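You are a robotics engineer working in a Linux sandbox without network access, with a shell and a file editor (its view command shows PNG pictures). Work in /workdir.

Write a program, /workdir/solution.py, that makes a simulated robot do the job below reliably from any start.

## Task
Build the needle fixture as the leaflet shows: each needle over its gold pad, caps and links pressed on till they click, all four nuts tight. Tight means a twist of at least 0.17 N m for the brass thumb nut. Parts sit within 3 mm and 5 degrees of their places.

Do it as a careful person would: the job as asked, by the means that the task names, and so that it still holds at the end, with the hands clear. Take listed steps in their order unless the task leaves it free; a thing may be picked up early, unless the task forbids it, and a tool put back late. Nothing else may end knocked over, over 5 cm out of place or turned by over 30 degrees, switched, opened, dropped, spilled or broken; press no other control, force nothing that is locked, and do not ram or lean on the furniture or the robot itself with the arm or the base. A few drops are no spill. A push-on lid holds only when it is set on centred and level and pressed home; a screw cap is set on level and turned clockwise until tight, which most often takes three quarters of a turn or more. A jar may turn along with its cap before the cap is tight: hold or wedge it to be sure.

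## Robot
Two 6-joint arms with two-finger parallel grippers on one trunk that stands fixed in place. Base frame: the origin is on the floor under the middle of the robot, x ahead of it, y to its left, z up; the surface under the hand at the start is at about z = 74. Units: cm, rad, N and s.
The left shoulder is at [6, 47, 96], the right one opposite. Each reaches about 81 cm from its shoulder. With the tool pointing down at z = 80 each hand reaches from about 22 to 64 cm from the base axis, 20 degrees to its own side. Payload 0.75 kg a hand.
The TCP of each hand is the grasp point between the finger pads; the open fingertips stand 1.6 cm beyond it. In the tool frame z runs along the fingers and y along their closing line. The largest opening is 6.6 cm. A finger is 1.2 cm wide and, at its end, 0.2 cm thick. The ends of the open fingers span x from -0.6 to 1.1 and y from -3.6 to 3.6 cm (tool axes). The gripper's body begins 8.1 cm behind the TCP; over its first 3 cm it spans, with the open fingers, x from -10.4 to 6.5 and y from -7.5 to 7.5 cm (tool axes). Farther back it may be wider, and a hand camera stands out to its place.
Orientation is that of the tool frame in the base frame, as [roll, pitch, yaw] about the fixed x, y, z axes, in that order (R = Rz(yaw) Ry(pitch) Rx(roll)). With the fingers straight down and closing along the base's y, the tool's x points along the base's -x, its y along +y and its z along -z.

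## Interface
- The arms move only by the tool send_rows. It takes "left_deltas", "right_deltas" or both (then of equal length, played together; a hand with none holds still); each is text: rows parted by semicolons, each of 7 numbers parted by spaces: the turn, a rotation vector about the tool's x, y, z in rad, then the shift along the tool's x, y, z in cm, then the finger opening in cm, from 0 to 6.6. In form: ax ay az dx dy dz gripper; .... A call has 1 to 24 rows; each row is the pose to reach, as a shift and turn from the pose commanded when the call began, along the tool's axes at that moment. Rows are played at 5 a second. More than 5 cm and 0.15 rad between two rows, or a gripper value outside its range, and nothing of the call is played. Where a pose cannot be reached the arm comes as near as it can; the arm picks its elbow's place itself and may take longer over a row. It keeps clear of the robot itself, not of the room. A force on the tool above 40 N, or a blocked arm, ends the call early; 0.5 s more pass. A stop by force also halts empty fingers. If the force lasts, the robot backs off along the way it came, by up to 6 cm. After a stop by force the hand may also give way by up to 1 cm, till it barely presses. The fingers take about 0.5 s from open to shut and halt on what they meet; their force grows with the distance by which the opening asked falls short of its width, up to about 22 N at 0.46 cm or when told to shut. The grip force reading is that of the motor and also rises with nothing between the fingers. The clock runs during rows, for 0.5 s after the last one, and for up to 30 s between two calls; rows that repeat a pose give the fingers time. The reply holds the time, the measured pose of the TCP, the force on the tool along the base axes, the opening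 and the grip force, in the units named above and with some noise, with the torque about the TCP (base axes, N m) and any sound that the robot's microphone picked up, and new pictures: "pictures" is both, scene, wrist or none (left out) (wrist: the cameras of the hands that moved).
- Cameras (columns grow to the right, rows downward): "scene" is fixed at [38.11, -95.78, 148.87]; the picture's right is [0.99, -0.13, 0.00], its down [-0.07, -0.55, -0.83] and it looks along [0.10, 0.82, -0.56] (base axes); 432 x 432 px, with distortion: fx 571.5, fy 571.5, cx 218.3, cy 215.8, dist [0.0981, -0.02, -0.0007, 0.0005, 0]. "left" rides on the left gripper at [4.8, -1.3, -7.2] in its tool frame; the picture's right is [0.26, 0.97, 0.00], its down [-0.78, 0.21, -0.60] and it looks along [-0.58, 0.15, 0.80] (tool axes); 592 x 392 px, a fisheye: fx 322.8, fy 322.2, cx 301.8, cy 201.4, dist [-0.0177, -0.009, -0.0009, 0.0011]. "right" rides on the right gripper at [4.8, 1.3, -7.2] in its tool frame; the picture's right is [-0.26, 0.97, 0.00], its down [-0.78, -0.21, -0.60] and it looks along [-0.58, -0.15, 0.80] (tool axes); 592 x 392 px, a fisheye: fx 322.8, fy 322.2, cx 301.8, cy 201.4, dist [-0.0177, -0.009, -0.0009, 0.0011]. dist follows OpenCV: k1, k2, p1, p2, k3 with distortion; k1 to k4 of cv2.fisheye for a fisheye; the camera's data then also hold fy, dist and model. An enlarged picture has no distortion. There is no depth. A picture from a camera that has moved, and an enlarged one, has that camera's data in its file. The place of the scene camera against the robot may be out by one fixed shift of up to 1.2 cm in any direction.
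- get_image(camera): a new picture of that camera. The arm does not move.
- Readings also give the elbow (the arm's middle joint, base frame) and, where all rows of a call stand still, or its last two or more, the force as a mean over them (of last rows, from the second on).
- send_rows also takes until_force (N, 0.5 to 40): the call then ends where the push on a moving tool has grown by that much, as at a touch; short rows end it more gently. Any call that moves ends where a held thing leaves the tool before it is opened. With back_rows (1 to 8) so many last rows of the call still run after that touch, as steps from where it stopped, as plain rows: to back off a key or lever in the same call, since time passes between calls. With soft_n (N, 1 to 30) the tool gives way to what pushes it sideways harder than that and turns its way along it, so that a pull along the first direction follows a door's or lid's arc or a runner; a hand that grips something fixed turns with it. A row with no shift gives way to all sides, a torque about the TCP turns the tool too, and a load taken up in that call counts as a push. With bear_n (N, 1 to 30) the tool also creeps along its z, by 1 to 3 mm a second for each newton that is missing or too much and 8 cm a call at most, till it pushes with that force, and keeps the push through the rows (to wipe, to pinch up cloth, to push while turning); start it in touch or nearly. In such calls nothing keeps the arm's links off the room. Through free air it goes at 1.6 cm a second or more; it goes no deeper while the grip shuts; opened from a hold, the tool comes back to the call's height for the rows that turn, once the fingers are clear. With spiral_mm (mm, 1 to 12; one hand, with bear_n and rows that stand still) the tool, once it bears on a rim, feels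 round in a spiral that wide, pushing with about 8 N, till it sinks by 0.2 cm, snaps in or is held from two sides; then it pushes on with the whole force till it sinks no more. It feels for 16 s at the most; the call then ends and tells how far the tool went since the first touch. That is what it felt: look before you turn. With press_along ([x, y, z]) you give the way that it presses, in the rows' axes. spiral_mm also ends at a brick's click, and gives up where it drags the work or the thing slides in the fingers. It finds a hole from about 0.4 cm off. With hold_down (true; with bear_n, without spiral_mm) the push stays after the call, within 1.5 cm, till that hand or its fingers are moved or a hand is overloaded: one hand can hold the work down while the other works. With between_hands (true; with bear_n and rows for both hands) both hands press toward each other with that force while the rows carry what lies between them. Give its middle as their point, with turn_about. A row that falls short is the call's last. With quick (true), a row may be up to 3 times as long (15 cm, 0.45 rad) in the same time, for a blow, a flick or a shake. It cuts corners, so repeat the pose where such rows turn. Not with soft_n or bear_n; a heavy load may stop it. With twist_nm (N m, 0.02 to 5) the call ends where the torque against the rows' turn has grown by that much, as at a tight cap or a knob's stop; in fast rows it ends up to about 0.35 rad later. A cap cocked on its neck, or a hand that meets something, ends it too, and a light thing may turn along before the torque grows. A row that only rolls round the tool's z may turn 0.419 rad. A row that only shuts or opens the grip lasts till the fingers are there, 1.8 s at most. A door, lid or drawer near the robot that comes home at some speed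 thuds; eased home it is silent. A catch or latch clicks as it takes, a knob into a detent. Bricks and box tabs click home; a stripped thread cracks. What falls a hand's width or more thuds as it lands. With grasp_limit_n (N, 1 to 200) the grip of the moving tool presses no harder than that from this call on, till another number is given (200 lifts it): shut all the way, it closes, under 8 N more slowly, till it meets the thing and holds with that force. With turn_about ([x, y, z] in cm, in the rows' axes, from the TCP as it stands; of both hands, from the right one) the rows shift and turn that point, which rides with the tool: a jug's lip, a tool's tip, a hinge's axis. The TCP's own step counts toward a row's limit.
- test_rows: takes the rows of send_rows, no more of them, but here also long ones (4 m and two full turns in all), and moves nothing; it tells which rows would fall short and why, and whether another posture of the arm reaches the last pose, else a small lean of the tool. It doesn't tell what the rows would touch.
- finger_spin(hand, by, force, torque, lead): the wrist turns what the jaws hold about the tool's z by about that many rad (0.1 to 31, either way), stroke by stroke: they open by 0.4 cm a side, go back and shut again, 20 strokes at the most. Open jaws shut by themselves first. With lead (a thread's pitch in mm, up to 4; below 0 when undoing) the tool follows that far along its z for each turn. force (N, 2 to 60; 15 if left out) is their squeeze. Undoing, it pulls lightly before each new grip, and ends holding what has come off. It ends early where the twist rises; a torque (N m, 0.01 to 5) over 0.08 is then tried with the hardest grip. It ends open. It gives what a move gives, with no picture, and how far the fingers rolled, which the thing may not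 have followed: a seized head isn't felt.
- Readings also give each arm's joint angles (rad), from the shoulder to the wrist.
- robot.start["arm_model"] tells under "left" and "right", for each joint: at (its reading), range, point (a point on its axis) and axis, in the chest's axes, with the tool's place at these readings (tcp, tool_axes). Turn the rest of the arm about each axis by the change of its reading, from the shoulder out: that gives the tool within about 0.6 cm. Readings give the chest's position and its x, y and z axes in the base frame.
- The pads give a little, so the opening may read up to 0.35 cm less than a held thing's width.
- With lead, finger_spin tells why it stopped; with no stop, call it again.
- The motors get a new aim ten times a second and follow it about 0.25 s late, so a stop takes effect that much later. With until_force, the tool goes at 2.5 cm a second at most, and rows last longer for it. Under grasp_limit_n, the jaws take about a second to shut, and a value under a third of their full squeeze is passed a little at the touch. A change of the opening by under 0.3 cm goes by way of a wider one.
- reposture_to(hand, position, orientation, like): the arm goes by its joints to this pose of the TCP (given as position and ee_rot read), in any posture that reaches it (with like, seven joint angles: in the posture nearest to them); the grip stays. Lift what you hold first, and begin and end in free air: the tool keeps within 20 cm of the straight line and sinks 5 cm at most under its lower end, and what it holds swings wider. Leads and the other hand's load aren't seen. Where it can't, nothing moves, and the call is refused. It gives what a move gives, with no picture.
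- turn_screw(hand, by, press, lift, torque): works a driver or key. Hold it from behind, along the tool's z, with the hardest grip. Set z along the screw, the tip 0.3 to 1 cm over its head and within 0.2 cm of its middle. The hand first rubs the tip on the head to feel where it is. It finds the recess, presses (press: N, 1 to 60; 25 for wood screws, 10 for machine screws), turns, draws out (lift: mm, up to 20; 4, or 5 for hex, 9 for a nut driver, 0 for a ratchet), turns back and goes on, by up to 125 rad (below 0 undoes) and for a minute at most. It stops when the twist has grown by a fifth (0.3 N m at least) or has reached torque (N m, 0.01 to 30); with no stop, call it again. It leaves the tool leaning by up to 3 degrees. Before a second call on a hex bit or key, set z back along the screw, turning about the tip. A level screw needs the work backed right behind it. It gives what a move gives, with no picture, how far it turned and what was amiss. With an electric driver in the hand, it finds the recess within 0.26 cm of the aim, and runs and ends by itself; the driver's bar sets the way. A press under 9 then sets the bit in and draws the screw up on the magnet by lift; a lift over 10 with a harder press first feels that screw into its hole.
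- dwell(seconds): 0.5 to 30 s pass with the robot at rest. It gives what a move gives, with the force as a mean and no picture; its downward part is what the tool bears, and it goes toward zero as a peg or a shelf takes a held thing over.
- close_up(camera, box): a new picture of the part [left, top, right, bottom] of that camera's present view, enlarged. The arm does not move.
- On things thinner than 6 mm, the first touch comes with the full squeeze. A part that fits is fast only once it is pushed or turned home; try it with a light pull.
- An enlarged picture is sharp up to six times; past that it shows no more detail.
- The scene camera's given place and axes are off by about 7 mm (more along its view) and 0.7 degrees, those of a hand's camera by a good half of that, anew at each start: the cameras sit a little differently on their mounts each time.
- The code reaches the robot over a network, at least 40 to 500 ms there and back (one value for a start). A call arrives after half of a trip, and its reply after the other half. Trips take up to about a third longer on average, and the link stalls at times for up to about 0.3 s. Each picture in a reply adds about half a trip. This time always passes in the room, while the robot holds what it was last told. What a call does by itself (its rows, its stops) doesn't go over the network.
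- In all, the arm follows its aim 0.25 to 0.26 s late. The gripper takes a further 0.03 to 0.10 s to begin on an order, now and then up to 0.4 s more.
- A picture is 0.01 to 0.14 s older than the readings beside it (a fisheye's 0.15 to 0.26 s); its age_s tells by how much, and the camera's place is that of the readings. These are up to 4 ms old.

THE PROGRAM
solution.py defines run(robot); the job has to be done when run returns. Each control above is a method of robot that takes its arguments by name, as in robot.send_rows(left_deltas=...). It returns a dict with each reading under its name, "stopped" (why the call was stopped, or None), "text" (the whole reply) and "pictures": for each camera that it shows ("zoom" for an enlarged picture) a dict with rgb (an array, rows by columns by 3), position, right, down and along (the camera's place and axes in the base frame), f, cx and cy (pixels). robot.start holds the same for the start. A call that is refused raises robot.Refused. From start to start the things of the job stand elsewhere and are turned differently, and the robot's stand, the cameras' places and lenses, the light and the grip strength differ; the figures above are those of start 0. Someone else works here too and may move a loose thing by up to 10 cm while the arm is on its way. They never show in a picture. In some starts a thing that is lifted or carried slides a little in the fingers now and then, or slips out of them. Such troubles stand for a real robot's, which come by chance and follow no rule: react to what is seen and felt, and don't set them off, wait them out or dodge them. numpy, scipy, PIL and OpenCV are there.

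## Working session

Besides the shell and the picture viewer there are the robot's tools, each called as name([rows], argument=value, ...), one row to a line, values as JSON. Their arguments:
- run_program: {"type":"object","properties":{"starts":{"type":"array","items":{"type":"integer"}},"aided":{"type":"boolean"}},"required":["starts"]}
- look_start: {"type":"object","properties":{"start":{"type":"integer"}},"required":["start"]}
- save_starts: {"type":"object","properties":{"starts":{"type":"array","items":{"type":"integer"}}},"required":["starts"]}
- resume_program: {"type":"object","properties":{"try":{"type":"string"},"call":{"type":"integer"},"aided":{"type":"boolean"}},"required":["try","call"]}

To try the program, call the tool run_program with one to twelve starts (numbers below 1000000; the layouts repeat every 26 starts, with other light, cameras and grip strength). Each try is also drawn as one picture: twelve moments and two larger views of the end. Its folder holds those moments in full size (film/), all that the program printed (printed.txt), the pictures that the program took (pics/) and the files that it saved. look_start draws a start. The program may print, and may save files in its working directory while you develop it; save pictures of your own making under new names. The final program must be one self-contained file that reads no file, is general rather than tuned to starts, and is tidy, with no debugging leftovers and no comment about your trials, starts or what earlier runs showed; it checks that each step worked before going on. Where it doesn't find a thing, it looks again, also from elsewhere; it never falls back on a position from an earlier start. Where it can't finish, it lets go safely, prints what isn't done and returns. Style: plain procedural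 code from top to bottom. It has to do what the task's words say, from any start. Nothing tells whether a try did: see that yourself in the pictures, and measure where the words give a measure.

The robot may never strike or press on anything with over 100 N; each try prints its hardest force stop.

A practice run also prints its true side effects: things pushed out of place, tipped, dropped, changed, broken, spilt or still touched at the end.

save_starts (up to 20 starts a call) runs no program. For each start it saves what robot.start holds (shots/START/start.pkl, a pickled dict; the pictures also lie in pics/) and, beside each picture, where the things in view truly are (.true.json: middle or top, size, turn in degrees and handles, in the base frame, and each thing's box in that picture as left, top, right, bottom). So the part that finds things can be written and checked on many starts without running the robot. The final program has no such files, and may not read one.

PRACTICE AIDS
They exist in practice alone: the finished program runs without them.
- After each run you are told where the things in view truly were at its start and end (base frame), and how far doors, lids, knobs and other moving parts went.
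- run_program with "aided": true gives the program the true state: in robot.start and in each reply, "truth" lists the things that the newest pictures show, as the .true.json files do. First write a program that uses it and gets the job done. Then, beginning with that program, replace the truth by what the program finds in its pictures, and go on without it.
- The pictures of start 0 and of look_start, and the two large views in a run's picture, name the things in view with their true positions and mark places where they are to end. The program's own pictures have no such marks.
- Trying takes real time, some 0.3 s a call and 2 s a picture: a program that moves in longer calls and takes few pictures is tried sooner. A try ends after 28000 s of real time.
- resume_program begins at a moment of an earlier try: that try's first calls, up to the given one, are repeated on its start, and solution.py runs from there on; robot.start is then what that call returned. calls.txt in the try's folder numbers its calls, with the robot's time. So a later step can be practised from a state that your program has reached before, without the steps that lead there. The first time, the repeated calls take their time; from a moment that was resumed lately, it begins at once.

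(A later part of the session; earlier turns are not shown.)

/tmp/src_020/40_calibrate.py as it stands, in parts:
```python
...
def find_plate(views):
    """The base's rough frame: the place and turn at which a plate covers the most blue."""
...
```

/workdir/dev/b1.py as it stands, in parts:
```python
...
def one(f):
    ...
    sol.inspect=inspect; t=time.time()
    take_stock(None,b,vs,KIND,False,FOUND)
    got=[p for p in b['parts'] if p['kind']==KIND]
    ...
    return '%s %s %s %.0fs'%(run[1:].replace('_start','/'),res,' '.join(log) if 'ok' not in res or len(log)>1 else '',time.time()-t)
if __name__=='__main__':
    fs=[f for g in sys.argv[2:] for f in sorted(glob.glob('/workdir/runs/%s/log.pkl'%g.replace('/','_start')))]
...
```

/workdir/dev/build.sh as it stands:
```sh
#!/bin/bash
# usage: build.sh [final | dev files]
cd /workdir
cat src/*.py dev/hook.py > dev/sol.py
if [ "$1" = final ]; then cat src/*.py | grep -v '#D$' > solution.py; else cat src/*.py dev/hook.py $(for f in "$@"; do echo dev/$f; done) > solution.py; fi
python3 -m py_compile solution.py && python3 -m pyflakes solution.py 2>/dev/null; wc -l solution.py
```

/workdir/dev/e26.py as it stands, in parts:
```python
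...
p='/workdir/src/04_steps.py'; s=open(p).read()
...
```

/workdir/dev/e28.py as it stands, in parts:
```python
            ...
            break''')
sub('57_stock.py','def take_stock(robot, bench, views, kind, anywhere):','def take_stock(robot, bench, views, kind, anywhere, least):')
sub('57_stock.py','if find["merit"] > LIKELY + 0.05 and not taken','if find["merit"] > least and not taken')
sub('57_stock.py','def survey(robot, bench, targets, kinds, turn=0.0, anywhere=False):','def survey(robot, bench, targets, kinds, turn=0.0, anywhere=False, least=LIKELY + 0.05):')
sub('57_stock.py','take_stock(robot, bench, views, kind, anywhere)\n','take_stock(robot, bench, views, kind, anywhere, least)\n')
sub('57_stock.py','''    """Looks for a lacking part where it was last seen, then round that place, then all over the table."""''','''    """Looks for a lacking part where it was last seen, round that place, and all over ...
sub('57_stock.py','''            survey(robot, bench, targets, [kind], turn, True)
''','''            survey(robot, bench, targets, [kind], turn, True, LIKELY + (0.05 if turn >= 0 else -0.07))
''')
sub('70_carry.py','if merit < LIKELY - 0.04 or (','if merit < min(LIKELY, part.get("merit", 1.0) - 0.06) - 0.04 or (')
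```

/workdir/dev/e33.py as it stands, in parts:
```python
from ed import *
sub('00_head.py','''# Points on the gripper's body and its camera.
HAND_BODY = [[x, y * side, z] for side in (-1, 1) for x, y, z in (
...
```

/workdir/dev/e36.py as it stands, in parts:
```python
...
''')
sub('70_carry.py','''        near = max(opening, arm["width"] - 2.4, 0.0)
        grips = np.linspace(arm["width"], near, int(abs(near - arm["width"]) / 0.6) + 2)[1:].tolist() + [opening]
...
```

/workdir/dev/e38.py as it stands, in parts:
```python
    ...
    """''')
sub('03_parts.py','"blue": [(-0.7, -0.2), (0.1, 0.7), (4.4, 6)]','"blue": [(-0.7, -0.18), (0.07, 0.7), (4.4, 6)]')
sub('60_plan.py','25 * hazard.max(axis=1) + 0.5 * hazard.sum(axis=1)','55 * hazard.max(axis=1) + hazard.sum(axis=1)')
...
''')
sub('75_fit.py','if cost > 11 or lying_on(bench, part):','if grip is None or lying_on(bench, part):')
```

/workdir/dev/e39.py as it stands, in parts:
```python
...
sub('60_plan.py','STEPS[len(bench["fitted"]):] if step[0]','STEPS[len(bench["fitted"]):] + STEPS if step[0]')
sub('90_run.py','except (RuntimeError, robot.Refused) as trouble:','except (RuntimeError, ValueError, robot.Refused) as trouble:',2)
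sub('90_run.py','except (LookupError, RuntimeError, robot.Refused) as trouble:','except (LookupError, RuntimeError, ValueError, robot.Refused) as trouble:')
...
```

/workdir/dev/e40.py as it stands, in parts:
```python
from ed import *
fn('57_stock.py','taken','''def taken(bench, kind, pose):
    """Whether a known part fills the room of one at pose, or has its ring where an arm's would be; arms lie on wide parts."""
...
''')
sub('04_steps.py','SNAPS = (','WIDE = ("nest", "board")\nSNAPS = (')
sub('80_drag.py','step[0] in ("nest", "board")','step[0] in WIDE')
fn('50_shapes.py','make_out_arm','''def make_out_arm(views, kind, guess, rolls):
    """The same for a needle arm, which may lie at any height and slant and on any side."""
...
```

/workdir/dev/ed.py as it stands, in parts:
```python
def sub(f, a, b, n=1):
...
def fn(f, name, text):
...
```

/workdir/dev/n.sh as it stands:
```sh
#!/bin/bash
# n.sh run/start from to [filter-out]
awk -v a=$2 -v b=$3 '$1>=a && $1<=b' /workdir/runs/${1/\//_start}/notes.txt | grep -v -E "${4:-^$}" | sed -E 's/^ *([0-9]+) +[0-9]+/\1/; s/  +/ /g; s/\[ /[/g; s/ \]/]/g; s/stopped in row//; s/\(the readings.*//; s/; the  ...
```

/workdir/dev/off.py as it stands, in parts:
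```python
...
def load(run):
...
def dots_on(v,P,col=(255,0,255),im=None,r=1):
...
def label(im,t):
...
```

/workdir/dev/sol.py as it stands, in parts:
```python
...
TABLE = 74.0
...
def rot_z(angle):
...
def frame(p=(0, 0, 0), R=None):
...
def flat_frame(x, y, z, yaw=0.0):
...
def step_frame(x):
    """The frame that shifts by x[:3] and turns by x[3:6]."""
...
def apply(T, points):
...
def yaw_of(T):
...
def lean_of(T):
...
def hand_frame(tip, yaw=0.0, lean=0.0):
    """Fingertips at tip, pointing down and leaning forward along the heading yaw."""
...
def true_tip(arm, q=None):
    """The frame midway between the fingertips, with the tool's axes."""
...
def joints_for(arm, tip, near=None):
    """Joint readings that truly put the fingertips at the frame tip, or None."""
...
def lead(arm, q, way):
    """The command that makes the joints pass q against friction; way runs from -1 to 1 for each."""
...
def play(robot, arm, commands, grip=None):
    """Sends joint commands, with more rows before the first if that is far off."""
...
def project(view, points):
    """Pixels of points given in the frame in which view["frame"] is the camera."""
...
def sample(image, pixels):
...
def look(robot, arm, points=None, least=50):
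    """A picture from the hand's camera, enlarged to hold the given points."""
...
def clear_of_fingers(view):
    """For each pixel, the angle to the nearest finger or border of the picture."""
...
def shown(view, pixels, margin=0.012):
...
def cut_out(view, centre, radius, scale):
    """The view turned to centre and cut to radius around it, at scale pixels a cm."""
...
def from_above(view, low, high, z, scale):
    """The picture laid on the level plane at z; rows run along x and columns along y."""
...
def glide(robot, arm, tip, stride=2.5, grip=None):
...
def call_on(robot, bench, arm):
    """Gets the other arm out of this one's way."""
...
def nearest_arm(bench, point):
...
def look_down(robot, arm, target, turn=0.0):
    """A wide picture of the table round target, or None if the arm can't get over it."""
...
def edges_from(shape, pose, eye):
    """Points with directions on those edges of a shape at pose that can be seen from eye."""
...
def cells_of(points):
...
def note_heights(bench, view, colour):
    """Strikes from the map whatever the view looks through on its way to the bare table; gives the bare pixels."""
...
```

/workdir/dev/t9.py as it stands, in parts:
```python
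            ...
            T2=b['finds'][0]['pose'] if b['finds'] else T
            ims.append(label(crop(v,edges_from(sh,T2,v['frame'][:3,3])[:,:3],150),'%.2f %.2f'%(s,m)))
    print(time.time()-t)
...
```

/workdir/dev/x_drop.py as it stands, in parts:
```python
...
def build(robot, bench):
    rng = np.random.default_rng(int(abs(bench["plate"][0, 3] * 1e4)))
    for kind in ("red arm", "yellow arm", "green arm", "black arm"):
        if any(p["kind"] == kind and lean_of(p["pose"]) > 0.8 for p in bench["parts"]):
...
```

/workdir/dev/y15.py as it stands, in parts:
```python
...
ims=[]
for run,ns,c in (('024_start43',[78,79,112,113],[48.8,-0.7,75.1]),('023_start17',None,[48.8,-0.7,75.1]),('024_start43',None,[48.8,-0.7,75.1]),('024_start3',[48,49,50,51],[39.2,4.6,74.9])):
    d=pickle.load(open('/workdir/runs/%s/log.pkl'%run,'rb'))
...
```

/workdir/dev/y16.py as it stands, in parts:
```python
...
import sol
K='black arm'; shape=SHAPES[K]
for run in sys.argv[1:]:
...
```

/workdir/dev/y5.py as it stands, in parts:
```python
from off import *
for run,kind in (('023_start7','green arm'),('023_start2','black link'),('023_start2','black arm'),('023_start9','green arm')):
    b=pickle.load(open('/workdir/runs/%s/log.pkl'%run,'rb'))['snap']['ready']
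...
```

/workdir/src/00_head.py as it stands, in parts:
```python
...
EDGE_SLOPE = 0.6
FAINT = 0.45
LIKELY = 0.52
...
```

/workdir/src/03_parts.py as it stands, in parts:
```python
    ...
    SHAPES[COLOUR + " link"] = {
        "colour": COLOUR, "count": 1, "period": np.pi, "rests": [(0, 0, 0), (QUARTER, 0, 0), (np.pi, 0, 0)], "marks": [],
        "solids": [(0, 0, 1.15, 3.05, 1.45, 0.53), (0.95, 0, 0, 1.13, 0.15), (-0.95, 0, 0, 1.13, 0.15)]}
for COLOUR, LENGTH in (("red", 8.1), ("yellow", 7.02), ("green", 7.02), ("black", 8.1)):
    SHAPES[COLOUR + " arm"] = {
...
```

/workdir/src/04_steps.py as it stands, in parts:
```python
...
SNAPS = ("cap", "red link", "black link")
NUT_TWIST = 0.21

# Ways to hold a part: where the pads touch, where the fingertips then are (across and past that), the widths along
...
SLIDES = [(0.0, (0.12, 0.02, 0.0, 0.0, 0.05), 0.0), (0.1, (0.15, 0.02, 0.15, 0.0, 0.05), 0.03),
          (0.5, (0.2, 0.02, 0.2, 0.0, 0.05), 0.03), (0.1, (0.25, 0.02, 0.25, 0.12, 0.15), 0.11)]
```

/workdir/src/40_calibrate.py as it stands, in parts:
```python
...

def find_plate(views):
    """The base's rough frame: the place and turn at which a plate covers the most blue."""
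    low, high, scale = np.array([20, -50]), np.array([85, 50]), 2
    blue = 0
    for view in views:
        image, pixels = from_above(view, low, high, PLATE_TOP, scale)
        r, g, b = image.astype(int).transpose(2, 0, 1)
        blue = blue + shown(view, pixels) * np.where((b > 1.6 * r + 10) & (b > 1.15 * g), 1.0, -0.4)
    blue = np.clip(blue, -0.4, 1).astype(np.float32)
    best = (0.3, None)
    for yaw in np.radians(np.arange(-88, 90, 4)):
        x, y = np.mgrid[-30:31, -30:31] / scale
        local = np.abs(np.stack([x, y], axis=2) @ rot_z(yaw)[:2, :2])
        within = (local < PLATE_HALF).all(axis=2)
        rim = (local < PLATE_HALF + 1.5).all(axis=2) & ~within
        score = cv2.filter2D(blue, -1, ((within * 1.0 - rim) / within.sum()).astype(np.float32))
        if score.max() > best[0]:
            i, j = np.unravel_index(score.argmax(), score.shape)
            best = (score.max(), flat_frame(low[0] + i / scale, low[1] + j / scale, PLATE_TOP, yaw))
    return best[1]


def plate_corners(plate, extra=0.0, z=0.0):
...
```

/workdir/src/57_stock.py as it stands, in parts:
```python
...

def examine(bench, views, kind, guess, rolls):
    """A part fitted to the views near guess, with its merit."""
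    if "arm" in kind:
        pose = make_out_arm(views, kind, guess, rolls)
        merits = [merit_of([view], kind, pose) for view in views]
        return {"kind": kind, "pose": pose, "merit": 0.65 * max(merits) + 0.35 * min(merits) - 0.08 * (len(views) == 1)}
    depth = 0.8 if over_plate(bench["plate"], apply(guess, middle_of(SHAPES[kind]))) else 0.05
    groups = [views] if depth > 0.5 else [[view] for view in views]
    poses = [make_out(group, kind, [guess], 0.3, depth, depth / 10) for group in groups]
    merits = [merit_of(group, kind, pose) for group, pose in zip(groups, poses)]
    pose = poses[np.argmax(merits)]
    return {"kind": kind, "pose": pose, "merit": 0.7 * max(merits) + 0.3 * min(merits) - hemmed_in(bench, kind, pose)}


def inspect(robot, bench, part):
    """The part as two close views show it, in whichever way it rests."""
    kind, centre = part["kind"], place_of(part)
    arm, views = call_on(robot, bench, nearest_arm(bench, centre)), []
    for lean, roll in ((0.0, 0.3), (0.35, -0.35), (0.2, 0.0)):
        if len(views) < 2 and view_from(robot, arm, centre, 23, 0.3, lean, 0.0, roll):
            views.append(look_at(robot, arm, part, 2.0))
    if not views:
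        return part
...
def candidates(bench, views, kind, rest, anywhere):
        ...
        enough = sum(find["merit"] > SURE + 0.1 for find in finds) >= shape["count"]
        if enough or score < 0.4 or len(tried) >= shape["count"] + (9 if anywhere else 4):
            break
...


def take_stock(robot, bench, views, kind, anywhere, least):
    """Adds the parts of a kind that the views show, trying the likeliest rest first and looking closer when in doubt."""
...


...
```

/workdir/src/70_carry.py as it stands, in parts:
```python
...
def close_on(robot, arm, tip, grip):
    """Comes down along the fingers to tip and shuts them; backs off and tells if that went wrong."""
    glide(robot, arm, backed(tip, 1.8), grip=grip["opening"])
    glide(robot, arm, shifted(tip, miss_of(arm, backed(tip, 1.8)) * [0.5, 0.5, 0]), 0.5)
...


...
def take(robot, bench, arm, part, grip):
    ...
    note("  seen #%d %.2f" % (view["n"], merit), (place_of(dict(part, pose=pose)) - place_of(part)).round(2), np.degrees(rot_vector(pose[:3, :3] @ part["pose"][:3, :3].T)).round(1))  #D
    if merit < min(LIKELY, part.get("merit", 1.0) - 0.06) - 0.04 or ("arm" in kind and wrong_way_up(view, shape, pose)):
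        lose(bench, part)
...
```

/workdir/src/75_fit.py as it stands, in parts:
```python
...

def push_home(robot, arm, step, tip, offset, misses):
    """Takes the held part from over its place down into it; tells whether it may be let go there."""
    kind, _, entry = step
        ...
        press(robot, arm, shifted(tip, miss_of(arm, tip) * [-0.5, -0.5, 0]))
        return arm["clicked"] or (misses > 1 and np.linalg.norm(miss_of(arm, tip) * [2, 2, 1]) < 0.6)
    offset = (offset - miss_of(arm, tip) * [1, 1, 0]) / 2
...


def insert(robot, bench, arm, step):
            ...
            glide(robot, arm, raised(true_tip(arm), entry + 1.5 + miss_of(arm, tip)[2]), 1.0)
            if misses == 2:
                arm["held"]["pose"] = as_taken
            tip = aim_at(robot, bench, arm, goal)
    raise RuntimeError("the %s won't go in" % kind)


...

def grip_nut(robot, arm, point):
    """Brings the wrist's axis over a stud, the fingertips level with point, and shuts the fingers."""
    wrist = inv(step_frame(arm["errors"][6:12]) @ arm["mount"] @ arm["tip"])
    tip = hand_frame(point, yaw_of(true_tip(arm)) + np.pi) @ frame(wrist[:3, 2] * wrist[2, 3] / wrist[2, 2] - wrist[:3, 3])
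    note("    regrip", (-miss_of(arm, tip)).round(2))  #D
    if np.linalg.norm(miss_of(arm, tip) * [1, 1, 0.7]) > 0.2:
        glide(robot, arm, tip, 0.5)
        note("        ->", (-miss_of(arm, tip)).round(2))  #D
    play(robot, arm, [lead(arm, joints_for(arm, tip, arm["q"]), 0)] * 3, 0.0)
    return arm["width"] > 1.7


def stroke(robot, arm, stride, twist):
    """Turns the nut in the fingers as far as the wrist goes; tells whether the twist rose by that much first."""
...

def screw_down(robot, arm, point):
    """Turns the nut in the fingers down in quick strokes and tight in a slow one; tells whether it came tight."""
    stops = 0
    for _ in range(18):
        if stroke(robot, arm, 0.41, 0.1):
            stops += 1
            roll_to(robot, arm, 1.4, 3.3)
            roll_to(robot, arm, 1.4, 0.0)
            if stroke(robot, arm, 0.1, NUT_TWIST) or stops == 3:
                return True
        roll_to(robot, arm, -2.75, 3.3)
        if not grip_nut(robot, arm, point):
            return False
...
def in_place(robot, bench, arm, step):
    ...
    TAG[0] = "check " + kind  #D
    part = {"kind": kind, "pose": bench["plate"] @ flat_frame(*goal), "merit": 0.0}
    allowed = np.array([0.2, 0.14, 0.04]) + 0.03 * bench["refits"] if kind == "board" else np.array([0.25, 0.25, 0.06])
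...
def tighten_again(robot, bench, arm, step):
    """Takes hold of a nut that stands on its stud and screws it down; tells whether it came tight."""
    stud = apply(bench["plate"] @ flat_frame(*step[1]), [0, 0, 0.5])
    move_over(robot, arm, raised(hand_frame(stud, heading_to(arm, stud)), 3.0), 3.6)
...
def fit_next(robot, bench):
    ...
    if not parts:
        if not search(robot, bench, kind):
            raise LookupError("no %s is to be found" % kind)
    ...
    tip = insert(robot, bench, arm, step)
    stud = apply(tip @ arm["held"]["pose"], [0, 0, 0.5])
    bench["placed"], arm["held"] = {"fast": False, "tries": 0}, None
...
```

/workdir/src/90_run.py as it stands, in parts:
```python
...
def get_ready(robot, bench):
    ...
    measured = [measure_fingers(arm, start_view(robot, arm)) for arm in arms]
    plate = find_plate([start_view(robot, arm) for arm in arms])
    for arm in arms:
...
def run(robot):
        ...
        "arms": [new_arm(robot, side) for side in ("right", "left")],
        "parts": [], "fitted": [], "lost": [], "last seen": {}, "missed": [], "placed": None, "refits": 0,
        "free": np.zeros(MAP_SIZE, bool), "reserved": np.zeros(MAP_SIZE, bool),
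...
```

```bash
cd /workdir/dev && W=130 ./n.sh 024/28 960 1000 "settle|blotch"; echo; W=130 ./n.sh 024/12 845 880 "settle|blotch"; cd ../runs; for f in 024_start*/notes.txt; do grep -A1 -E "stroke 0.10" $f | grep -E "dots" | sed -E 's/ +/ /g' | cut -c1-90 | sed "s/^/${f:4:7} /"; done
```

```text
961 stroke 0.41 q5 2.74 z 3.63 w 2.23 F [-2. -1. -1.] Mz 0.01 
962 regrip [-0.08 0.02 -0.11]
964 stroke 0.41 q5 2.74 z 3.63 w 2.25 F [2. 2. 0.] Mz -0.01 
965 regrip [-0.07 -0.02 -0.1]
967 stroke 0.41 q5 2.75 z 3.62 w 2.21 F [0. 0. -1.] Mz 0.01 
968 regrip [-0.1 -0. -0.13]
970 stroke 0.41 q5 -1.37 z 3.67 w 2.12 F [-1. 1. -1.] Mz -0.37  6 (right hand): the torque grew by the amount
973 stroke 0.10 q5 2.78 z 3.51 w 1.40 F [-11. -6. 5.] Mz 0.11 
974 regrip [0.17 -0.5 0.11]
975 -> [0.07 0.12 0.05]
984 TROUBLE the base isn't where it was 
993 dots #199 27 [-0.01 0.03 0.03] [-0.2 -0.1 0.]
993 check #199 0.82 [0.03 0.01 -0.04] [-0. 0. 0.] truth [5.23 7.26 4.3] [5.18 2.4 4.3] [5.23 -7.2 4.3]
994 regrip [0.46 0.29 3.18]
995 -> [0.17 0.12 0.06]
997 stroke 0.41 q5 -0.01 z 3.86 w 2.26 F [-3. -2. 1.] Mz -0.11  3 (right hand): the torque grew by the amount
1000 stroke 0.10 q5 2.07 z 3.85 w 2.12 F [1. 1. 0.] Mz -0.12  9 (right hand): the torque grew by the amount

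845 dots #171 42 [2.6 2.37 0.] [0. 0. 6.2]
845 check #171 0.83 [-0. -0.01 0.04] [0. -0. 0.] truth [5.17 -2.4 4.3] [5.22 7.16 4.3] [5.19 2.43 4.3]
846 regrip [0.21 0.33 2.93]
847 -> [0.01 0.06 -0.01]
849 stroke 0.41 q5 0.23 z 3.78 w 2.24 F [-4. -1. -0.] Mz -0.19  4 (right hand): the torque grew by the amount
852 stroke 0.10 q5 2.44 z 3.71 w 1.99 F [-5. -1. 1.] Mz -0.42  14 (right hand): the torque grew by the amoun
854 drag plan 1.1 right 4 [45.2 -18.5] -19 []
854 pull 4 cost 0.5 lean 9 along 0.99
859 dots #172 25 [-0.44 -0.06 0.01] [-0.1 0. -1.9]
861 at grip [-0.01 -0.03 0.07]
862 shut 1.00 of 1.08
864 dragged [-1.37 0.22 -0.36] w 1.00 F [16. 6. -7.] Mz -0.10 
865 dragged [-0.21 0.12 -0.38] w 1.01 F [12. 4. -7.] Mz -0.24 
877 base at [45.1 -18.5] -19 out -1.5
879 dots #178 34 [-0.02 0.01 0.] [0. -0.1 0.]
879 check #178 0.85 [0.03 0.02 -0.] [0. -0. 0.] truth [5.22 -2.36 4.3] [5.15 7.2 4.3] [5.19 2.42 4.3]
879 FITTED nut True
879 direct nut 2.9
879 take nut right [60.1 -32.7 74.9] lean 0 x 0.0 w 2.38 span 2.38 cost 0.0
start12  742 2616 dots #162 24 [-0.04 0.02 0.01] [0.1 0.2 0.1]
start12  788 2864 dots #166 30 [-0.15 -0.32 0. ] [ 0.1 0. -1.1]
start12  936 3642 dots #182 24 [-0.82 -0.34 0.01] [ 0. -0. -2.9]
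start15  999 4037 dots #261 26 [-0.21 -0.35 -0.01] [ 0. 0.1 -0.4]
start15 1051 4302 dots #265 27 [ 0. -0.31 -0. ] [ 0.1 0.1 -1.7]
start15 1104 4541 dots #270 31 [-0.25 -0.23 -0. ] [ 0. -0.2 -1.1]
start15 1167 4805 dots #276 21 [-0.29 -0.18 0.01] [-0.1 -0.2 -1. ]
start16  731 2716 dots #153 25 [ 0.02 -0.15 -0.01] [ 0.1 0. -0.6]
start16  793 3001 dots #159 29 [-0.05 -0.26 -0.02] [ 0. 0.1 -0.9]
start16  852 3289 dots #165 34 [-0.32 -0.22 -0.02] [ 0. -0. -1.6]
start16  910 3584 dots #171 21 [-0.31 -0.14 -0.04] [ 0.1 -0. -1. ]
start18  705 2586 dots #153 25 [ 0.07 -0.45 -0.01] [ 0.1 0. -1.1]
start18  754 2811 dots #157 20 [-0.07 -0.41 -0. ] [ 0.1 0. -1.6]
start18  813 3067 dots #163 32 [-0.07 -0.1 0.01] [-0.1 -0.2 -0.4]
start18  871 3334 dots #169 26 [-0.51 -0.19 0.01] [-0.1 -0.1 -1.6]
start28  816 3091 dots #178 26 [ 0.09 -0.1 0.02] [ 0.1 -0. -0.3]
start28  864 3317 dots #182 31 [-0.11 -0.43 -0. ] [ 0.1 0. -1.6]
start28  912 3572 dots #186 32 [-0.39 -0.44 0.02] [-0. -0.1 -2.1]
start28 1006 3952 dots #200 27 [0.02 0.01 0.03] [-0.2 -0. 0. ]
start32  949 3539 dots #190 18 [-0.03 -0.18 0. ] [ 0.1 0.1 -0.6]
start32  996 3769 dots #194 24 [-0.4 -0.5 -0.01] [ 0. 0.1 -2.4]
start32 1081 4167 dots #201 22 [1.71 2.13 0. ] [-0.1 -0.1 5.9]
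start34  779 3111 dots #179 15 [ 0.3 -0.62 -0.01] [ 0.3 0.1 -2. ]
start34  832 3372 dots #184 15 [-0.02 -0.29 0. ] [ 0.1 0.1 -1.1]
start34  878 3614 dots #188 20 [-0.14 -0.13 -0. ] [-0. -0.1 -1.1]
start34  924 3831 dots #192 15 [-0.41 -0.08 0.01] [-0. -0.1 -1.3]sed: -e expression #1, char 13: unknown option to 's'
```

```bash
cd /workdir/dev && cat ed.py && cat > e41.py <<'EOF'
from ed import *
# the plate's rough place
fn('40_calibrate.py','find_plate','''def find_plate(views):
    """The base's rough frame: the place and turn at which a plate covers the most blue and the least grey."""
    low, high, scale = np.array([20, -50]), np.array([85, 50]), 2
    blue = 0
    for view in views:
        image, pixels = from_above(view, low, high, PLATE_TOP, scale)
        r, g, b = image.astype(int).transpose(2, 0, 1)
        grey = image.min(axis=2) > 0.75 * image.max(axis=2)
        blue = blue + shown(view, pixels) * np.select([(b > 1.35 * r + 10) & (b > 1.12 * g), grey], [1.0, -0.4], 0.3)
    blue = np.clip(blue, -0.4, 1).astype(np.float32)
    best = (0.33, None)
    for yaw in np.radians(np.arange(-88, 90, 4)):
        x, y = np.mgrid[-30:31, -30:31] / scale
        local = np.abs(np.stack([x, y], axis=2) @ rot_z(yaw)[:2, :2])
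        within = (local < PLATE_HALF).all(axis=2)
        rim = (local < PLATE_HALF + 1.5).all(axis=2) & ~within
        score = cv2.filter2D(blue, -1, ((within * 1.0 - rim) / within.sum()).astype(np.float32))
        if score.max() > best[0]:
            i, j = np.unravel_index(score.argmax(), score.shape)
            best = (score.max(), flat_frame(low[0] + i / scale, low[1] + j / scale, PLATE_TOP, yaw))
    return best[1]
''')
# the link's chamfer
sub('03_parts.py','''(np.pi, 0, 0)], "marks": [],
        "solids": [(0, 0, 1.15, 3.05, 1.45, 0.53), (0.95, 0, 0, 1.13, 0.15), (-0.95, 0, 0, 1.13, 0.15)]}''','''(np.pi, 0, 0)],
        "solids": [(0, 0, 1.2, 2.95, 1.45, 0.53), (0.95, 0, 0, 1.18, 0.15), (-0.95, 0, 0, 1.18, 0.15)],
        "marks": [(0, 0, 3.05, 1.33, 0.39)]}''')
sub('04_steps.py','0.12, 0.15), 0.11)]','0.12, 0.15), 0.14)]')
sub('04_steps.py','NUT_TWIST = 0.21\n','''# The twist at which a nut counts as tight, and the fingertips' height over its seat while they turn it.
NUT_TWIST = 0.21
NUT_GRIP = 0.8
''')
sub('70_carry.py','glide(robot, arm, backed(tip, 1.8), grip=grip["opening"])','glide(robot, arm, backed(tip, 1.8), 0.8, grip["opening"])')
# nuts
fn('75_fit.py','grip_nut','''def grip_nut(robot, arm, point):
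    """Turns the wrist back, brings its axis over a stud and the fingertips level with point, and shuts them on the nut."""
    if roll_to(robot, arm, -2.75, 3.3):
        return False
    wrist = inv(step_frame(arm["errors"][6:12]) @ arm["mount"] @ arm["tip"])
    tip = hand_frame(point, yaw_of(true_tip(arm)) + np.pi) @ frame(wrist[:3, 2] * wrist[2, 3] / wrist[2, 2] - wrist[:3, 3])
    note("    regrip", (-miss_of(arm, tip)).round(2))  #D
    if np.linalg.norm(miss_of(arm, tip) * [1, 1, 0.7]) > 0.28:
        settle(robot, arm, tip, np.zeros(3))
    play(robot, arm, [lead(arm, joints_for(arm, tip, arm["q"]), 0)] * 3, 0.0)
    note("        ->", (-miss_of(arm, tip)).round(2), st(arm))  #D
    return arm["width"] > 1.9 and np.linalg.norm(miss_of(arm, tip)) < 0.65
''')
fn('75_fit.py','stroke','''def stroke(robot, arm, angle, stride, twist):
    """Turns the nut in the fingers till the wrist is at angle; tells whether the twist rose by that much first."""
    stopped = roll_to(robot, arm, angle, 0.0, stride, twist_nm=twist)
    note("    stroke %.2f q5 %.2f z %.2f" % (stride, arm["q"][5], true_tip(arm)[2, 3] - PLATE_TOP), st(arm))  #D
    return "torque" in (stopped or "")
''')
fn('75_fit.py','screw_down','''def screw_down(robot, arm, point):
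    """Turns the nut in the fingers down in quick strokes and tight in a slow one; tells whether it came tight."""
    seated, stops = False, 0
    for _ in range(22):
        if seated and (stroke(robot, arm, -1.8, 0.1, NUT_TWIST) or stops == 4):
            return True
        seated = not seated and stroke(robot, arm, 2.75, 0.41, 0.1)
        stops += seated
        if not grip_nut(robot, arm, point):
            return False
    return False
''')
sub('75_fit.py','flat_frame(*step[1]), [0, 0, 0.5])','flat_frame(*step[1]), [0, 0, NUT_GRIP])')
sub('75_fit.py','arm["held"]["pose"], [0, 0, 0.5])','arm["held"]["pose"], [0, 0, NUT_GRIP])')
# inserting
sub('75_fit.py','def push_home(robot, arm, step, tip, offset, misses):','def push_home(robot, arm, step, tip, offset, misses, refits):')
sub('75_fit.py','(misses > 1 and np.linalg.norm','(misses * refits > 0 and np.linalg.norm')
sub('75_fit.py','push_home(robot, arm, step, tip, offset, misses):\n                return','push_home(robot, arm, step, tip, offset, misses, bench["refits"]):\n                return')
sub('75_fit.py','''            if misses == 2:
                arm["held"]["pose"] = as_taken
            tip = aim_at(robot, bench, arm, goal)
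''','''            if misses == 4:
                break
            if misses == 2:
                arm["held"]["pose"] = as_taken
            tip = aim_at(robot, bench, arm, goal)
    bench["refits"] += 1
''')
sub('75_fit.py','if not search(robot, bench, kind):','if not search(robot, bench, kind, True):')
sub('75_fit.py','"pose": bench["plate"] @ flat_frame(*goal), "merit": 0.0}','"pose": bench["plate"] @ flat_frame(*goal), "merit": 0.0, "weakest": 0.5}')
# stock
fn('57_stock.py','examine','''def examine(bench, views, kind, guess, rolls):
    """A part fitted to the views near guess, with its merit and that of the view in which it shows least."""
    if "arm" in kind:
        pose = make_out_arm(views, kind, guess, rolls)
        merits = [merit_of([view], kind, pose) for view in views]
        doubt = 0.08 * (len(views) == 1)
    else:
        depth = 0.8 if over_plate(bench["plate"], apply(guess, middle_of(SHAPES[kind]))) else 0.05
        groups = [views] if depth > 0.5 else [[view] for view in views]
        poses = [make_out(group, kind, [guess], 0.3, depth, depth / 10) for group in groups]
        merits = [merit_of(group, kind, pose) for group, pose in zip(groups, poses)]
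        pose = poses[np.argmax(merits)]
        doubt = hemmed_in(bench, kind, pose)
    return {"kind": kind, "pose": pose, "merit": 0.68 * max(merits) + 0.32 * min(merits) - doubt, "weakest": min(merits)}


def odds(bench, find):
    """A find's merit, with more if it lies where the table was bare and less if that place has come to nothing."""
    core = apply(find["pose"], core_of(SHAPES[find["kind"]]))
    bare = (bench["free"][cells_of(core)] & ~over_plate(bench["plate"], core)).mean()
    return find["merit"] + 0.08 * bare - 0.05 * sum(np.linalg.norm(place_of(find) - place) < 1.5 for place in bench["tried"])
''')
sub('57_stock.py','(9 if anywhere else 4)','(11 if anywhere else 4)')
fn('57_stock.py','take_stock','''def take_stock(robot, bench, views, kind, anywhere):
    """Adds the parts of a kind that the views show, the likeliest rest first; gives what is still in doubt after a closer look."""
    finds, doubts = [], []
    for rest in SHAPES[kind]["rests"] + [None]:
        if rest and lacking(bench, kind):
            finds = sorted(finds + candidates(bench, views, kind, rest, anywhere), key=lambda find: -odds(bench, find))
        while finds and odds(bench, finds[0]) > (LIKELY if rest else FAINT) and lacking(bench, kind) and len(doubts) < 5:
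            find = closer = finds.pop(0)
            if taken(bench, kind, find["pose"]):
                continue
            if find["merit"] < SURE or "arm" in kind:
                closer = inspect(robot, bench, find)
                note("inspect %s %.2f -> %.2f odds %.2f" % (kind, find["merit"], closer["merit"], odds(bench, closer)), place_of(closer).round(1), "lean %.0f" % np.degrees(lean_of(closer["pose"])))  #D
            if odds(bench, closer) > FOUND and not taken(bench, kind, closer["pose"]):
                bench["parts"].append(closer)
            else:
                doubts.append(dict(closer if closer["merit"] > find["merit"] - 0.1 else find,
                                   merit=(find["merit"] + closer["merit"]) / 2))
    return doubts
''')
fn('57_stock.py','survey','''def survey(robot, bench, targets, kinds, turn=0.0, anywhere=False):
    """Looks down on each target, maps the table there and looks for what is lacking of these kinds; gives the doubts."""
    TAG[0] = "survey"  #D
    views = []
    for target in targets:
        arm = call_on(robot, bench, nearest_arm(bench, target))
        view = look_down(robot, arm, target, turn)
        if view is not None:
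            note_table(bench, view, arm["table"])
            note_heights(bench, look(robot, arm), arm["table"])
            views.append(view)
    TAG[0] = "inspect"  #D
    doubts = [find for kind in kinds for find in take_stock(robot, bench, views, kind, anywhere)]
    note_clutter(bench)
    return doubts
''')
fn('57_stock.py','search','''def search(robot, bench, kind, needed=False):
    """Looks for a part where it was last seen, round there and all over the table; if it is needed, a faint one will do."""
    everywhere = apply(bench["first plate"], np.c_[SURVEY, np.zeros(len(SURVEY))])
    rounds = [(everywhere, 0.4, LIKELY)] + [(everywhere + [4, -5, 0], -0.4, FAINT)] * needed
    if kind in bench["last seen"]:
        last = bench["last seen"][kind]
        rounds = [(last + [[0, -4, 0], [0, 4, 0]], 0.0, FOUND),
                  (last + [[8, 8, 0], [8, -8, 0], [-8, -8, 0], [-8, 8, 0]], 0.5, FOUND)] + rounds
    known, doubts = len(bench["parts"]), []
    for targets, turn, least in rounds:
        note("search", kind, len(targets))  #D
        doubts += [find for find in survey(robot, bench, targets, [kind], turn, True) if not taken(bench, kind, find["pose"])]
        doubts.sort(key=lambda find: -odds(bench, find))
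        if len(bench["parts"]) == known and doubts and odds(bench, doubts[0]) > least:
            bench["parts"].append(doubts[0])
            bench["tried"].append(place_of(doubts[0]))
            note("  doubtful %.2f" % doubts[0]["merit"], place_of(doubts[0]).round(1))  #D
        if len(bench["parts"]) > known:
            return True
    return False
''')
sub('00_head.py','FAINT = 0.45','FAINT = 0.38')
sub('70_carry.py','if merit < min(LIKELY, part.get("merit", 1.0) - 0.06) - 0.04 or','if merit < np.clip(part.get("weakest", 1.0) - 0.1, 0.3, 0.48) or')
sub('90_run.py','"missed": [], "placed": None','"missed": [], "tried": [], "placed": None')
EOF
python3 e41.py && ./build.sh && sed -i 's/take_stock(None,b,vs,KIND,False,FOUND)/ds=take_stock(None,b,vs,KIND,len(sys.argv)>0 and os.environ.get("ANY")=="1"); log+=["doubt %.2f off %.1f"%(odds(b,x),np.linalg.norm(place_of(x)-c)) for x in ds]/' b1.py && ANY=1 python3 b1.py black_arm 024/43 023/17 024/3 022/17
```

```text
def sub(f, a, b, n=1):
    p='/workdir/src/'+f; s=open(p).read()
    assert s.count(a)>=1, (f,a)
    assert n!=1 or s.count(a)==1, (f,a,s.count(a))
    open(p,'w').write(s.replace(a,b))
def fn(f, name, text):
    import re
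    p='/workdir/src/'+f; s=open(p).read()
    m=re.search(r'^(@cache\n)?def %s\(.*?(?=\n\n\n|\Z)' % name, s, re.S|re.M)
    assert m, name
    new=text.strip('\n')
    end=m.end()
    if not new: s=s[:m.start()].rstrip('\n')+('\n\n\n' if not s[:m.start()].rstrip('\n').split('\n')[-1].startswith('# --') else '\n\n')+s[end:].lstrip('\n')
    else: s=s[:m.start()]+new+s[end:]
    open(p,'w').write(s.rstrip('\n')+'\n')
2535 solution.py
24/43 ok 0.61 off 0.19 lean 85 (0.37 no views, off 40.5) (0.44 off 0.2 -> 0.61 off 0.2) doubt 0.37 off 40.5 101s
23/17 ok 0.55 off 0.19 lean 86  76s
24/3 WRONG 0.61 off 3.32 lean 4 (0.55 off 3.3 -> 0.61 off 3.3) 25s
22/17 ok 0.60 off 0.16 lean 86 (0.41 no views, off 40.2) (0.46 off 0.1 -> 0.60 off 0.2) doubt 0.42 off 40.2 99s
```

```bash
cd /workdir/dev && cat > y17.py <<'EOF'
from off import *
import sol
K='black arm'; shape=SHAPES[K]
d=pickle.load(open('/workdir/runs/024_start3/log.pkl','rb')); b=d['snap']['ready']; b['tried']=[]
print([ (p['kind'],place_of(p).round(1),round(p['merit'],2)) for p in b['parts'] if p['kind'] in (K,'nest')])
b['parts']=[p for p in b['parts'] if p['kind']!=K]
for v in d['views'][:52]: v['rgb']=cv2.imdecode(v['jpg'],1)[:,:,::-1].copy(); v['clear']=clear_of_fingers(v)
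vs=[v for v in d['views'] if 'target' in v][:14]
ims=[]
fs=candidates(b,vs,K,shape['rests'][0],True)
for f in fs: print('%.2f %.2f'%(f['merit'],odds(b,f)),place_of(f).round(1),'%.0f'%np.degrees(yaw_of(f['pose'])))
fs=sorted(fs,key=lambda f:-odds(b,f))[:2]
for f in fs:
    r=examine(b,d['views'][50:52],K,f['pose'],4); print(r['merit'],place_of(r))
    for x,vv in ((f,views_of(vs,place_of(f),4)[:2]),(r,d['views'][50:52])):
        for v in vv:
            k=cut_out(v,place_of(x),6.5,165/6.5); k['rgb']=k['rgb'].clip(0,255).astype(np.uint8)
            ims.append(label(dots_on(k,edges_from(shape,x['pose'],k['frame'][:3,3]))[:330,:330],'%d %.2f'%(v['n'],x['merit'])))
show(ims,4)
EOF
python3 y17.py
```

```text
[('nest', array([41.1, -1.5, 74.6]), np.float64(0.74)), ('black arm', array([37.3,  1.3, 74.4]), np.float64(0.61))]
0.58 0.66 [39.2  3.4 73.9] -19
0.41 0.49 [59.4  9.9 76. ] -89
0.51 0.56 [62.8 14.8 75.7] 18
0.55 0.63 [37.2  1.2 74.6] -69
0.45 0.48 [56.1 12.6 75.2] -165
0.28 0.35 [47.6  9.4 73.9] 104
0.35 0.39 [70.3 11.5 76. ] 88
0.36 0.41 [34.4  8.2 73.9] 111
0.35 0.35 [70.7 -9.8 75.3] 97
0.21 0.21 [35.7 28.  74.5] 94
0.30 0.32 [ 58.5 -41.4  74.6] -131
0.13 0.13 [45.2 27.6 73.9] 80
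0.7718356277844994 [39.415  3.521 75.077]
0.6146574667477231 [37.116  1.153 74.525]
```

View /workdir/pics/m.png

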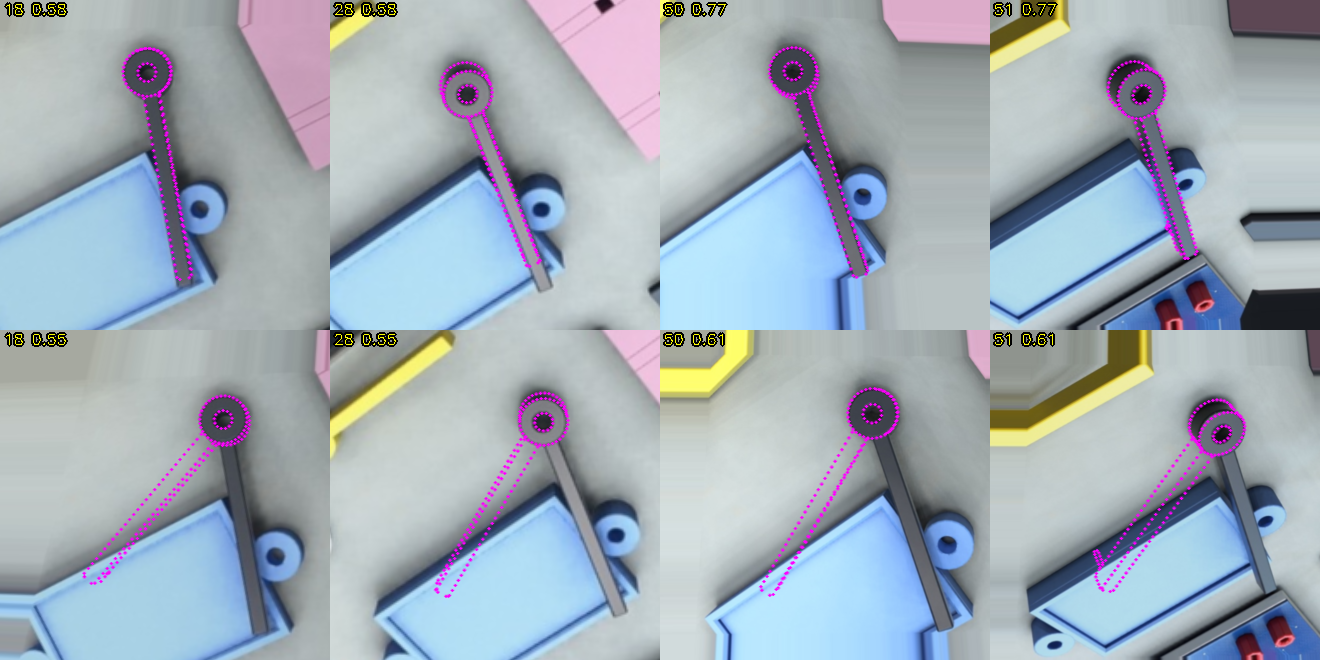

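```bash
cd /workdir/dev && cat > y18.py <<'EOF'
from off import *
import multiprocessing as mp
def bar(view,kind,pose):
    shape=SHAPES[kind]
    cut=cuts_around([view], shape, pose, 0.8 * radius_of(shape), np.clip(100 / radius_of(shape), 18, 30))[0]
    e=edges_from(shape,pose,cut['frame'][:3,3]); long=e[np.abs(e[:,3:]@pose[:3,0])>0.999]
    px=project(cut,long[:,:3]); dr=project(cut,long[:,:3]+0.01*long[:,3:])-px
    seen=sample(cut['layers'],px[None])[0]; ok=shown(cut,px,0.008)
    return (seen[:,:2]*doubled(dr)).sum(1).sum()/max(ok.sum(),1)
def one(f):
    d=pickle.load(open(f,'rb')); out=[]
    for v in d['views']:
        if 'fit' in v and 'arm' in v['fit'][0] and v['tag'][:4] in('take','chec'):
            v['rgb']=cv2.imdecode(v['jpg'],1)[:,:,::-1].copy(); v['clear']=clear_of_fingers(v); k,T=v['fit']
            out.append((k,f.split('/')[-2],v['n'],v['tag'][:4],merit_of([v],k,T),bar(v,k,T),merit_of([v],k,T@frame(R=rot_z(0.8))),bar(v,k,T@frame(R=rot_z(0.8)))))
    return out
if __name__=='__main__':
    with mp.Pool(2) as p: R=sum(p.map(one,sorted(glob.glob('/workdir/runs/024_start*/log.pkl'))),[])
    for k in ('red arm','yellow arm','green arm','black arm'):
        A=np.array([r[4:] for r in R if r[0]==k]); print(k,len(A),'\n',np.percentile(A,[0,10,50,90,100],axis=0).T.round(2))
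    for r in sorted(R,key=lambda r:r[5])[:10]: print(r[:4],np.round(r[4:],2))
    d=load('024_start43'); b=d['snap']['ready']; K='black arm'
    f=examine(b,d['views'][78:80],K,flat_frame(48.8,-0.7,0.5,np.radians(172))@resting(SHAPES[K],SHAPES[K]['rests'][2]),4); print(f['merit'],place_of(f))
    for v in d['views'][78:80]+views_of([v for v in d['views'] if 'target' in v],place_of(f),4)[:8]: print(v['n'],'%.2f %.2f'%(merit_of([v],K,f['pose']),bar(v,K,f['pose'])))
EOF
python3 y18.py
```

```text
red arm 34 
 [[ 0.73  0.76  0.83  0.91  0.94]
 [ 0.91  0.93  0.96  0.98  0.98]
 [ 0.18  0.23  0.38  0.45  0.47]
 [-0.17 -0.12 -0.04  0.02  0.14]]
yellow arm 31 
 [[ 0.68  0.78  0.83  0.9   0.91]
 [ 0.9   0.93  0.97  0.98  0.99]
 [ 0.24  0.26  0.39  0.46  0.49]
 [-0.15 -0.1  -0.08 -0.02  0.49]]
green arm 35 
 [[ 0.57  0.75  0.83  0.9   0.93]
 [ 0.86  0.9   0.94  0.98  0.98]
 [-0.65  0.31  0.37  0.44  0.55]
 [-0.21 -0.11 -0.06  0.03  0.43]]
black arm 35 
 [[ 0.21  0.63  0.74  0.81  0.84]
 [-0.09  0.32  0.84  0.9   0.92]
 [ 0.16  0.24  0.4   0.47  0.49]
 [-0.19 -0.11 -0.03  0.18  0.45]]
('black arm', '024_start15', 143, 'take') [ 0.36 -0.09  0.45  0.13]
('black arm', '024_start15', 132, 'take') [0.65 0.05 0.46 0.19]
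('black arm', '024_start34', 160, 'take') [0.21 0.08 0.16 0.09]
('black arm', '024_start3', 147, 'take') [0.26 0.15 0.21 0.2 ]
('black arm', '024_start16', 144, 'take') [0.7  0.58 0.43 0.14]
('black arm', '024_start19', 148, 'take') [0.74 0.72 0.41 0.02]
('black arm', '024_start34', 169, 'take') [0.75 0.74 0.42 0.02]
('black arm', '024_start12', 153, 'take') [ 0.71  0.75  0.44 -0.04]
('black arm', '024_start18', 143, 'take') [0.77 0.79 0.46 0.16]
('black arm', '024_start28', 174, 'chec') [ 0.65  0.79  0.21 -0.02]
0.6159007077850749 [49.161 -0.998 75.005]
78 0.73 0.79
79 0.38 0.84
86 0.49 0.66
229 0.50 0.73
20 0.48 0.69
199 0.43 0.63
52 0.38 0.66
235 0.42 0.73
92 0.47 0.72
18 0.37 0.65
```

```bash
cd /workdir/dev && cat > e42.py <<'EOF'
from ed import *
fn('50_shapes.py','run_on','''def lengthwise(pose, edges):
    return edges[np.abs(edges[:, 3:] @ pose[:3, 0]) > 0.999]


def run_on(shape, pose, edges):
    """The shape's lengthwise edges drawn on past its ends, where none should show."""
    axis, ends = pose[:3, 0], body_of(shape)[:, 0]
    moved = np.concatenate([lengthwise(pose, edges) + np.r_[way * 0.4 * np.ptp(ends) * axis, 0, 0, 0] for way in (-1, 1)])
    along = (moved[:, :3] - pose[:3, 3]) @ axis
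    return moved[((along < ends.min() - 0.3) | (along > ends.max() + 0.3)) & (shape["period"] > 0)]
''')
fn('50_shapes.py','merit_of','''def traced(view, edges):
    """The pixels of edges, and their directions there."""
    pixels = project(view, edges[:, :3])
    return pixels, project(view, edges[:, :3] + 0.01 * edges[:, 3:]) - pixels


def merit_of(views, kind, pose):
    """How sure it is that a part lies at pose: its edges and colour show, end where it ends, and it is borne."""
    shape = SHAPES[kind]
    cuts = cuts_around(views, shape, pose, 0.8 * radius_of(shape), np.clip(100 / radius_of(shape), 18, 30))
    shares = np.array([rate([cut], shape, pose) for cut in cuts])
    merit = shares[:, 0].mean() - 0.8 * max(0.0, 0.5 - shares[:, 1].max())
    for cut in cuts:
        edges = edges_from(shape, pose, cut["frame"][:3, 3])
        merit -= running_on(cut["layers"], *traced(cut, run_on(shape, pose, edges))) / len(cuts)
        if "arm" in kind:
            pixels, directions = traced(cut, lengthwise(pose, edges))
            bar = (sample(cut["layers"], pixels[None])[0, :, :2] * doubled(directions)).sum()
            merit += 0.4 * min(0.15, bar / max(1, shown(cut, pixels, 0.008).sum()) - 0.6) / len(cuts)
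    lowest = apply(pose, body_of(shape))[:, 2].min() - TABLE
    steep = abs(pose[2, 0]) - 0.72 if "arm" in kind else 0.0
    return merit - 0.2 * max(0.0, -0.5 - lowest, lowest - 5.5, 5 * steep)
''')
EOF
python3 e42.py && ./build.sh && time python3 b1.py black_arm '024/*' '023/*' '022/*'
```

```text
2547 solution.py
24/12 ok 0.80 off 0.10 lean 1  15s
24/13 ok 0.93 off 0.13 lean 8  10s
24/15 ok 0.71 off 0.19 lean 0  15s
24/16 ok 0.71 off 0.18 lean 1  14s
24/18 ok 0.77 off 0.08 lean 1  15s
24/19 ok 0.78 off 0.12 lean 1  15s
24/28 ok 0.65 off 0.12 lean 38  15s
24/3 ok 0.83 off 0.22 lean 17  15s
24/32 ok 0.76 off 0.12 lean 2  9s
24/33 ok 0.77 off 0.13 lean 0  15s
24/34 ok 0.79 off 0.14 lean 0  14s
24/43 MISSING (0.42 no views, off 22.5) (0.37 off 19.3 -> 0.38 off 18.3) doubt 0.40 off 22.5 doubt 0.41 off 18.3 55s
23/15 ok 0.71 off 0.18 lean 1  14s
23/16 ok 0.74 off 0.16 lean 1  14s
23/17 MISSING  50s
23/2 ok 0.65 off 0.22 lean 39  14s
23/4 ok 0.78 off 0.17 lean 23  9s
23/7 ok 0.75 off 0.15 lean 1  15s
23/8 ok 0.81 off 0.13 lean 2  14s
23/9 ok 0.78 off 0.17 lean 2  16s
22/10 ok 0.79 off 0.23 lean 2  15s
22/11 ok 0.85 off 0.17 lean 8  10s
22/14 ok 0.81 off 0.13 lean 1  15s
22/17 ok 0.66 off 0.16 lean 86  53s
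22/2 ok 0.66 off 0.20 lean 38  15s
22/6 ok 0.77 off 0.11 lean 2  8s
22/7 ok 0.76 off 0.15 lean 1  14s
22/8 ok 0.79 off 0.14 lean 1  12s
real	4m17.634s
user	8m9.379s
sys	0m5.016s
```

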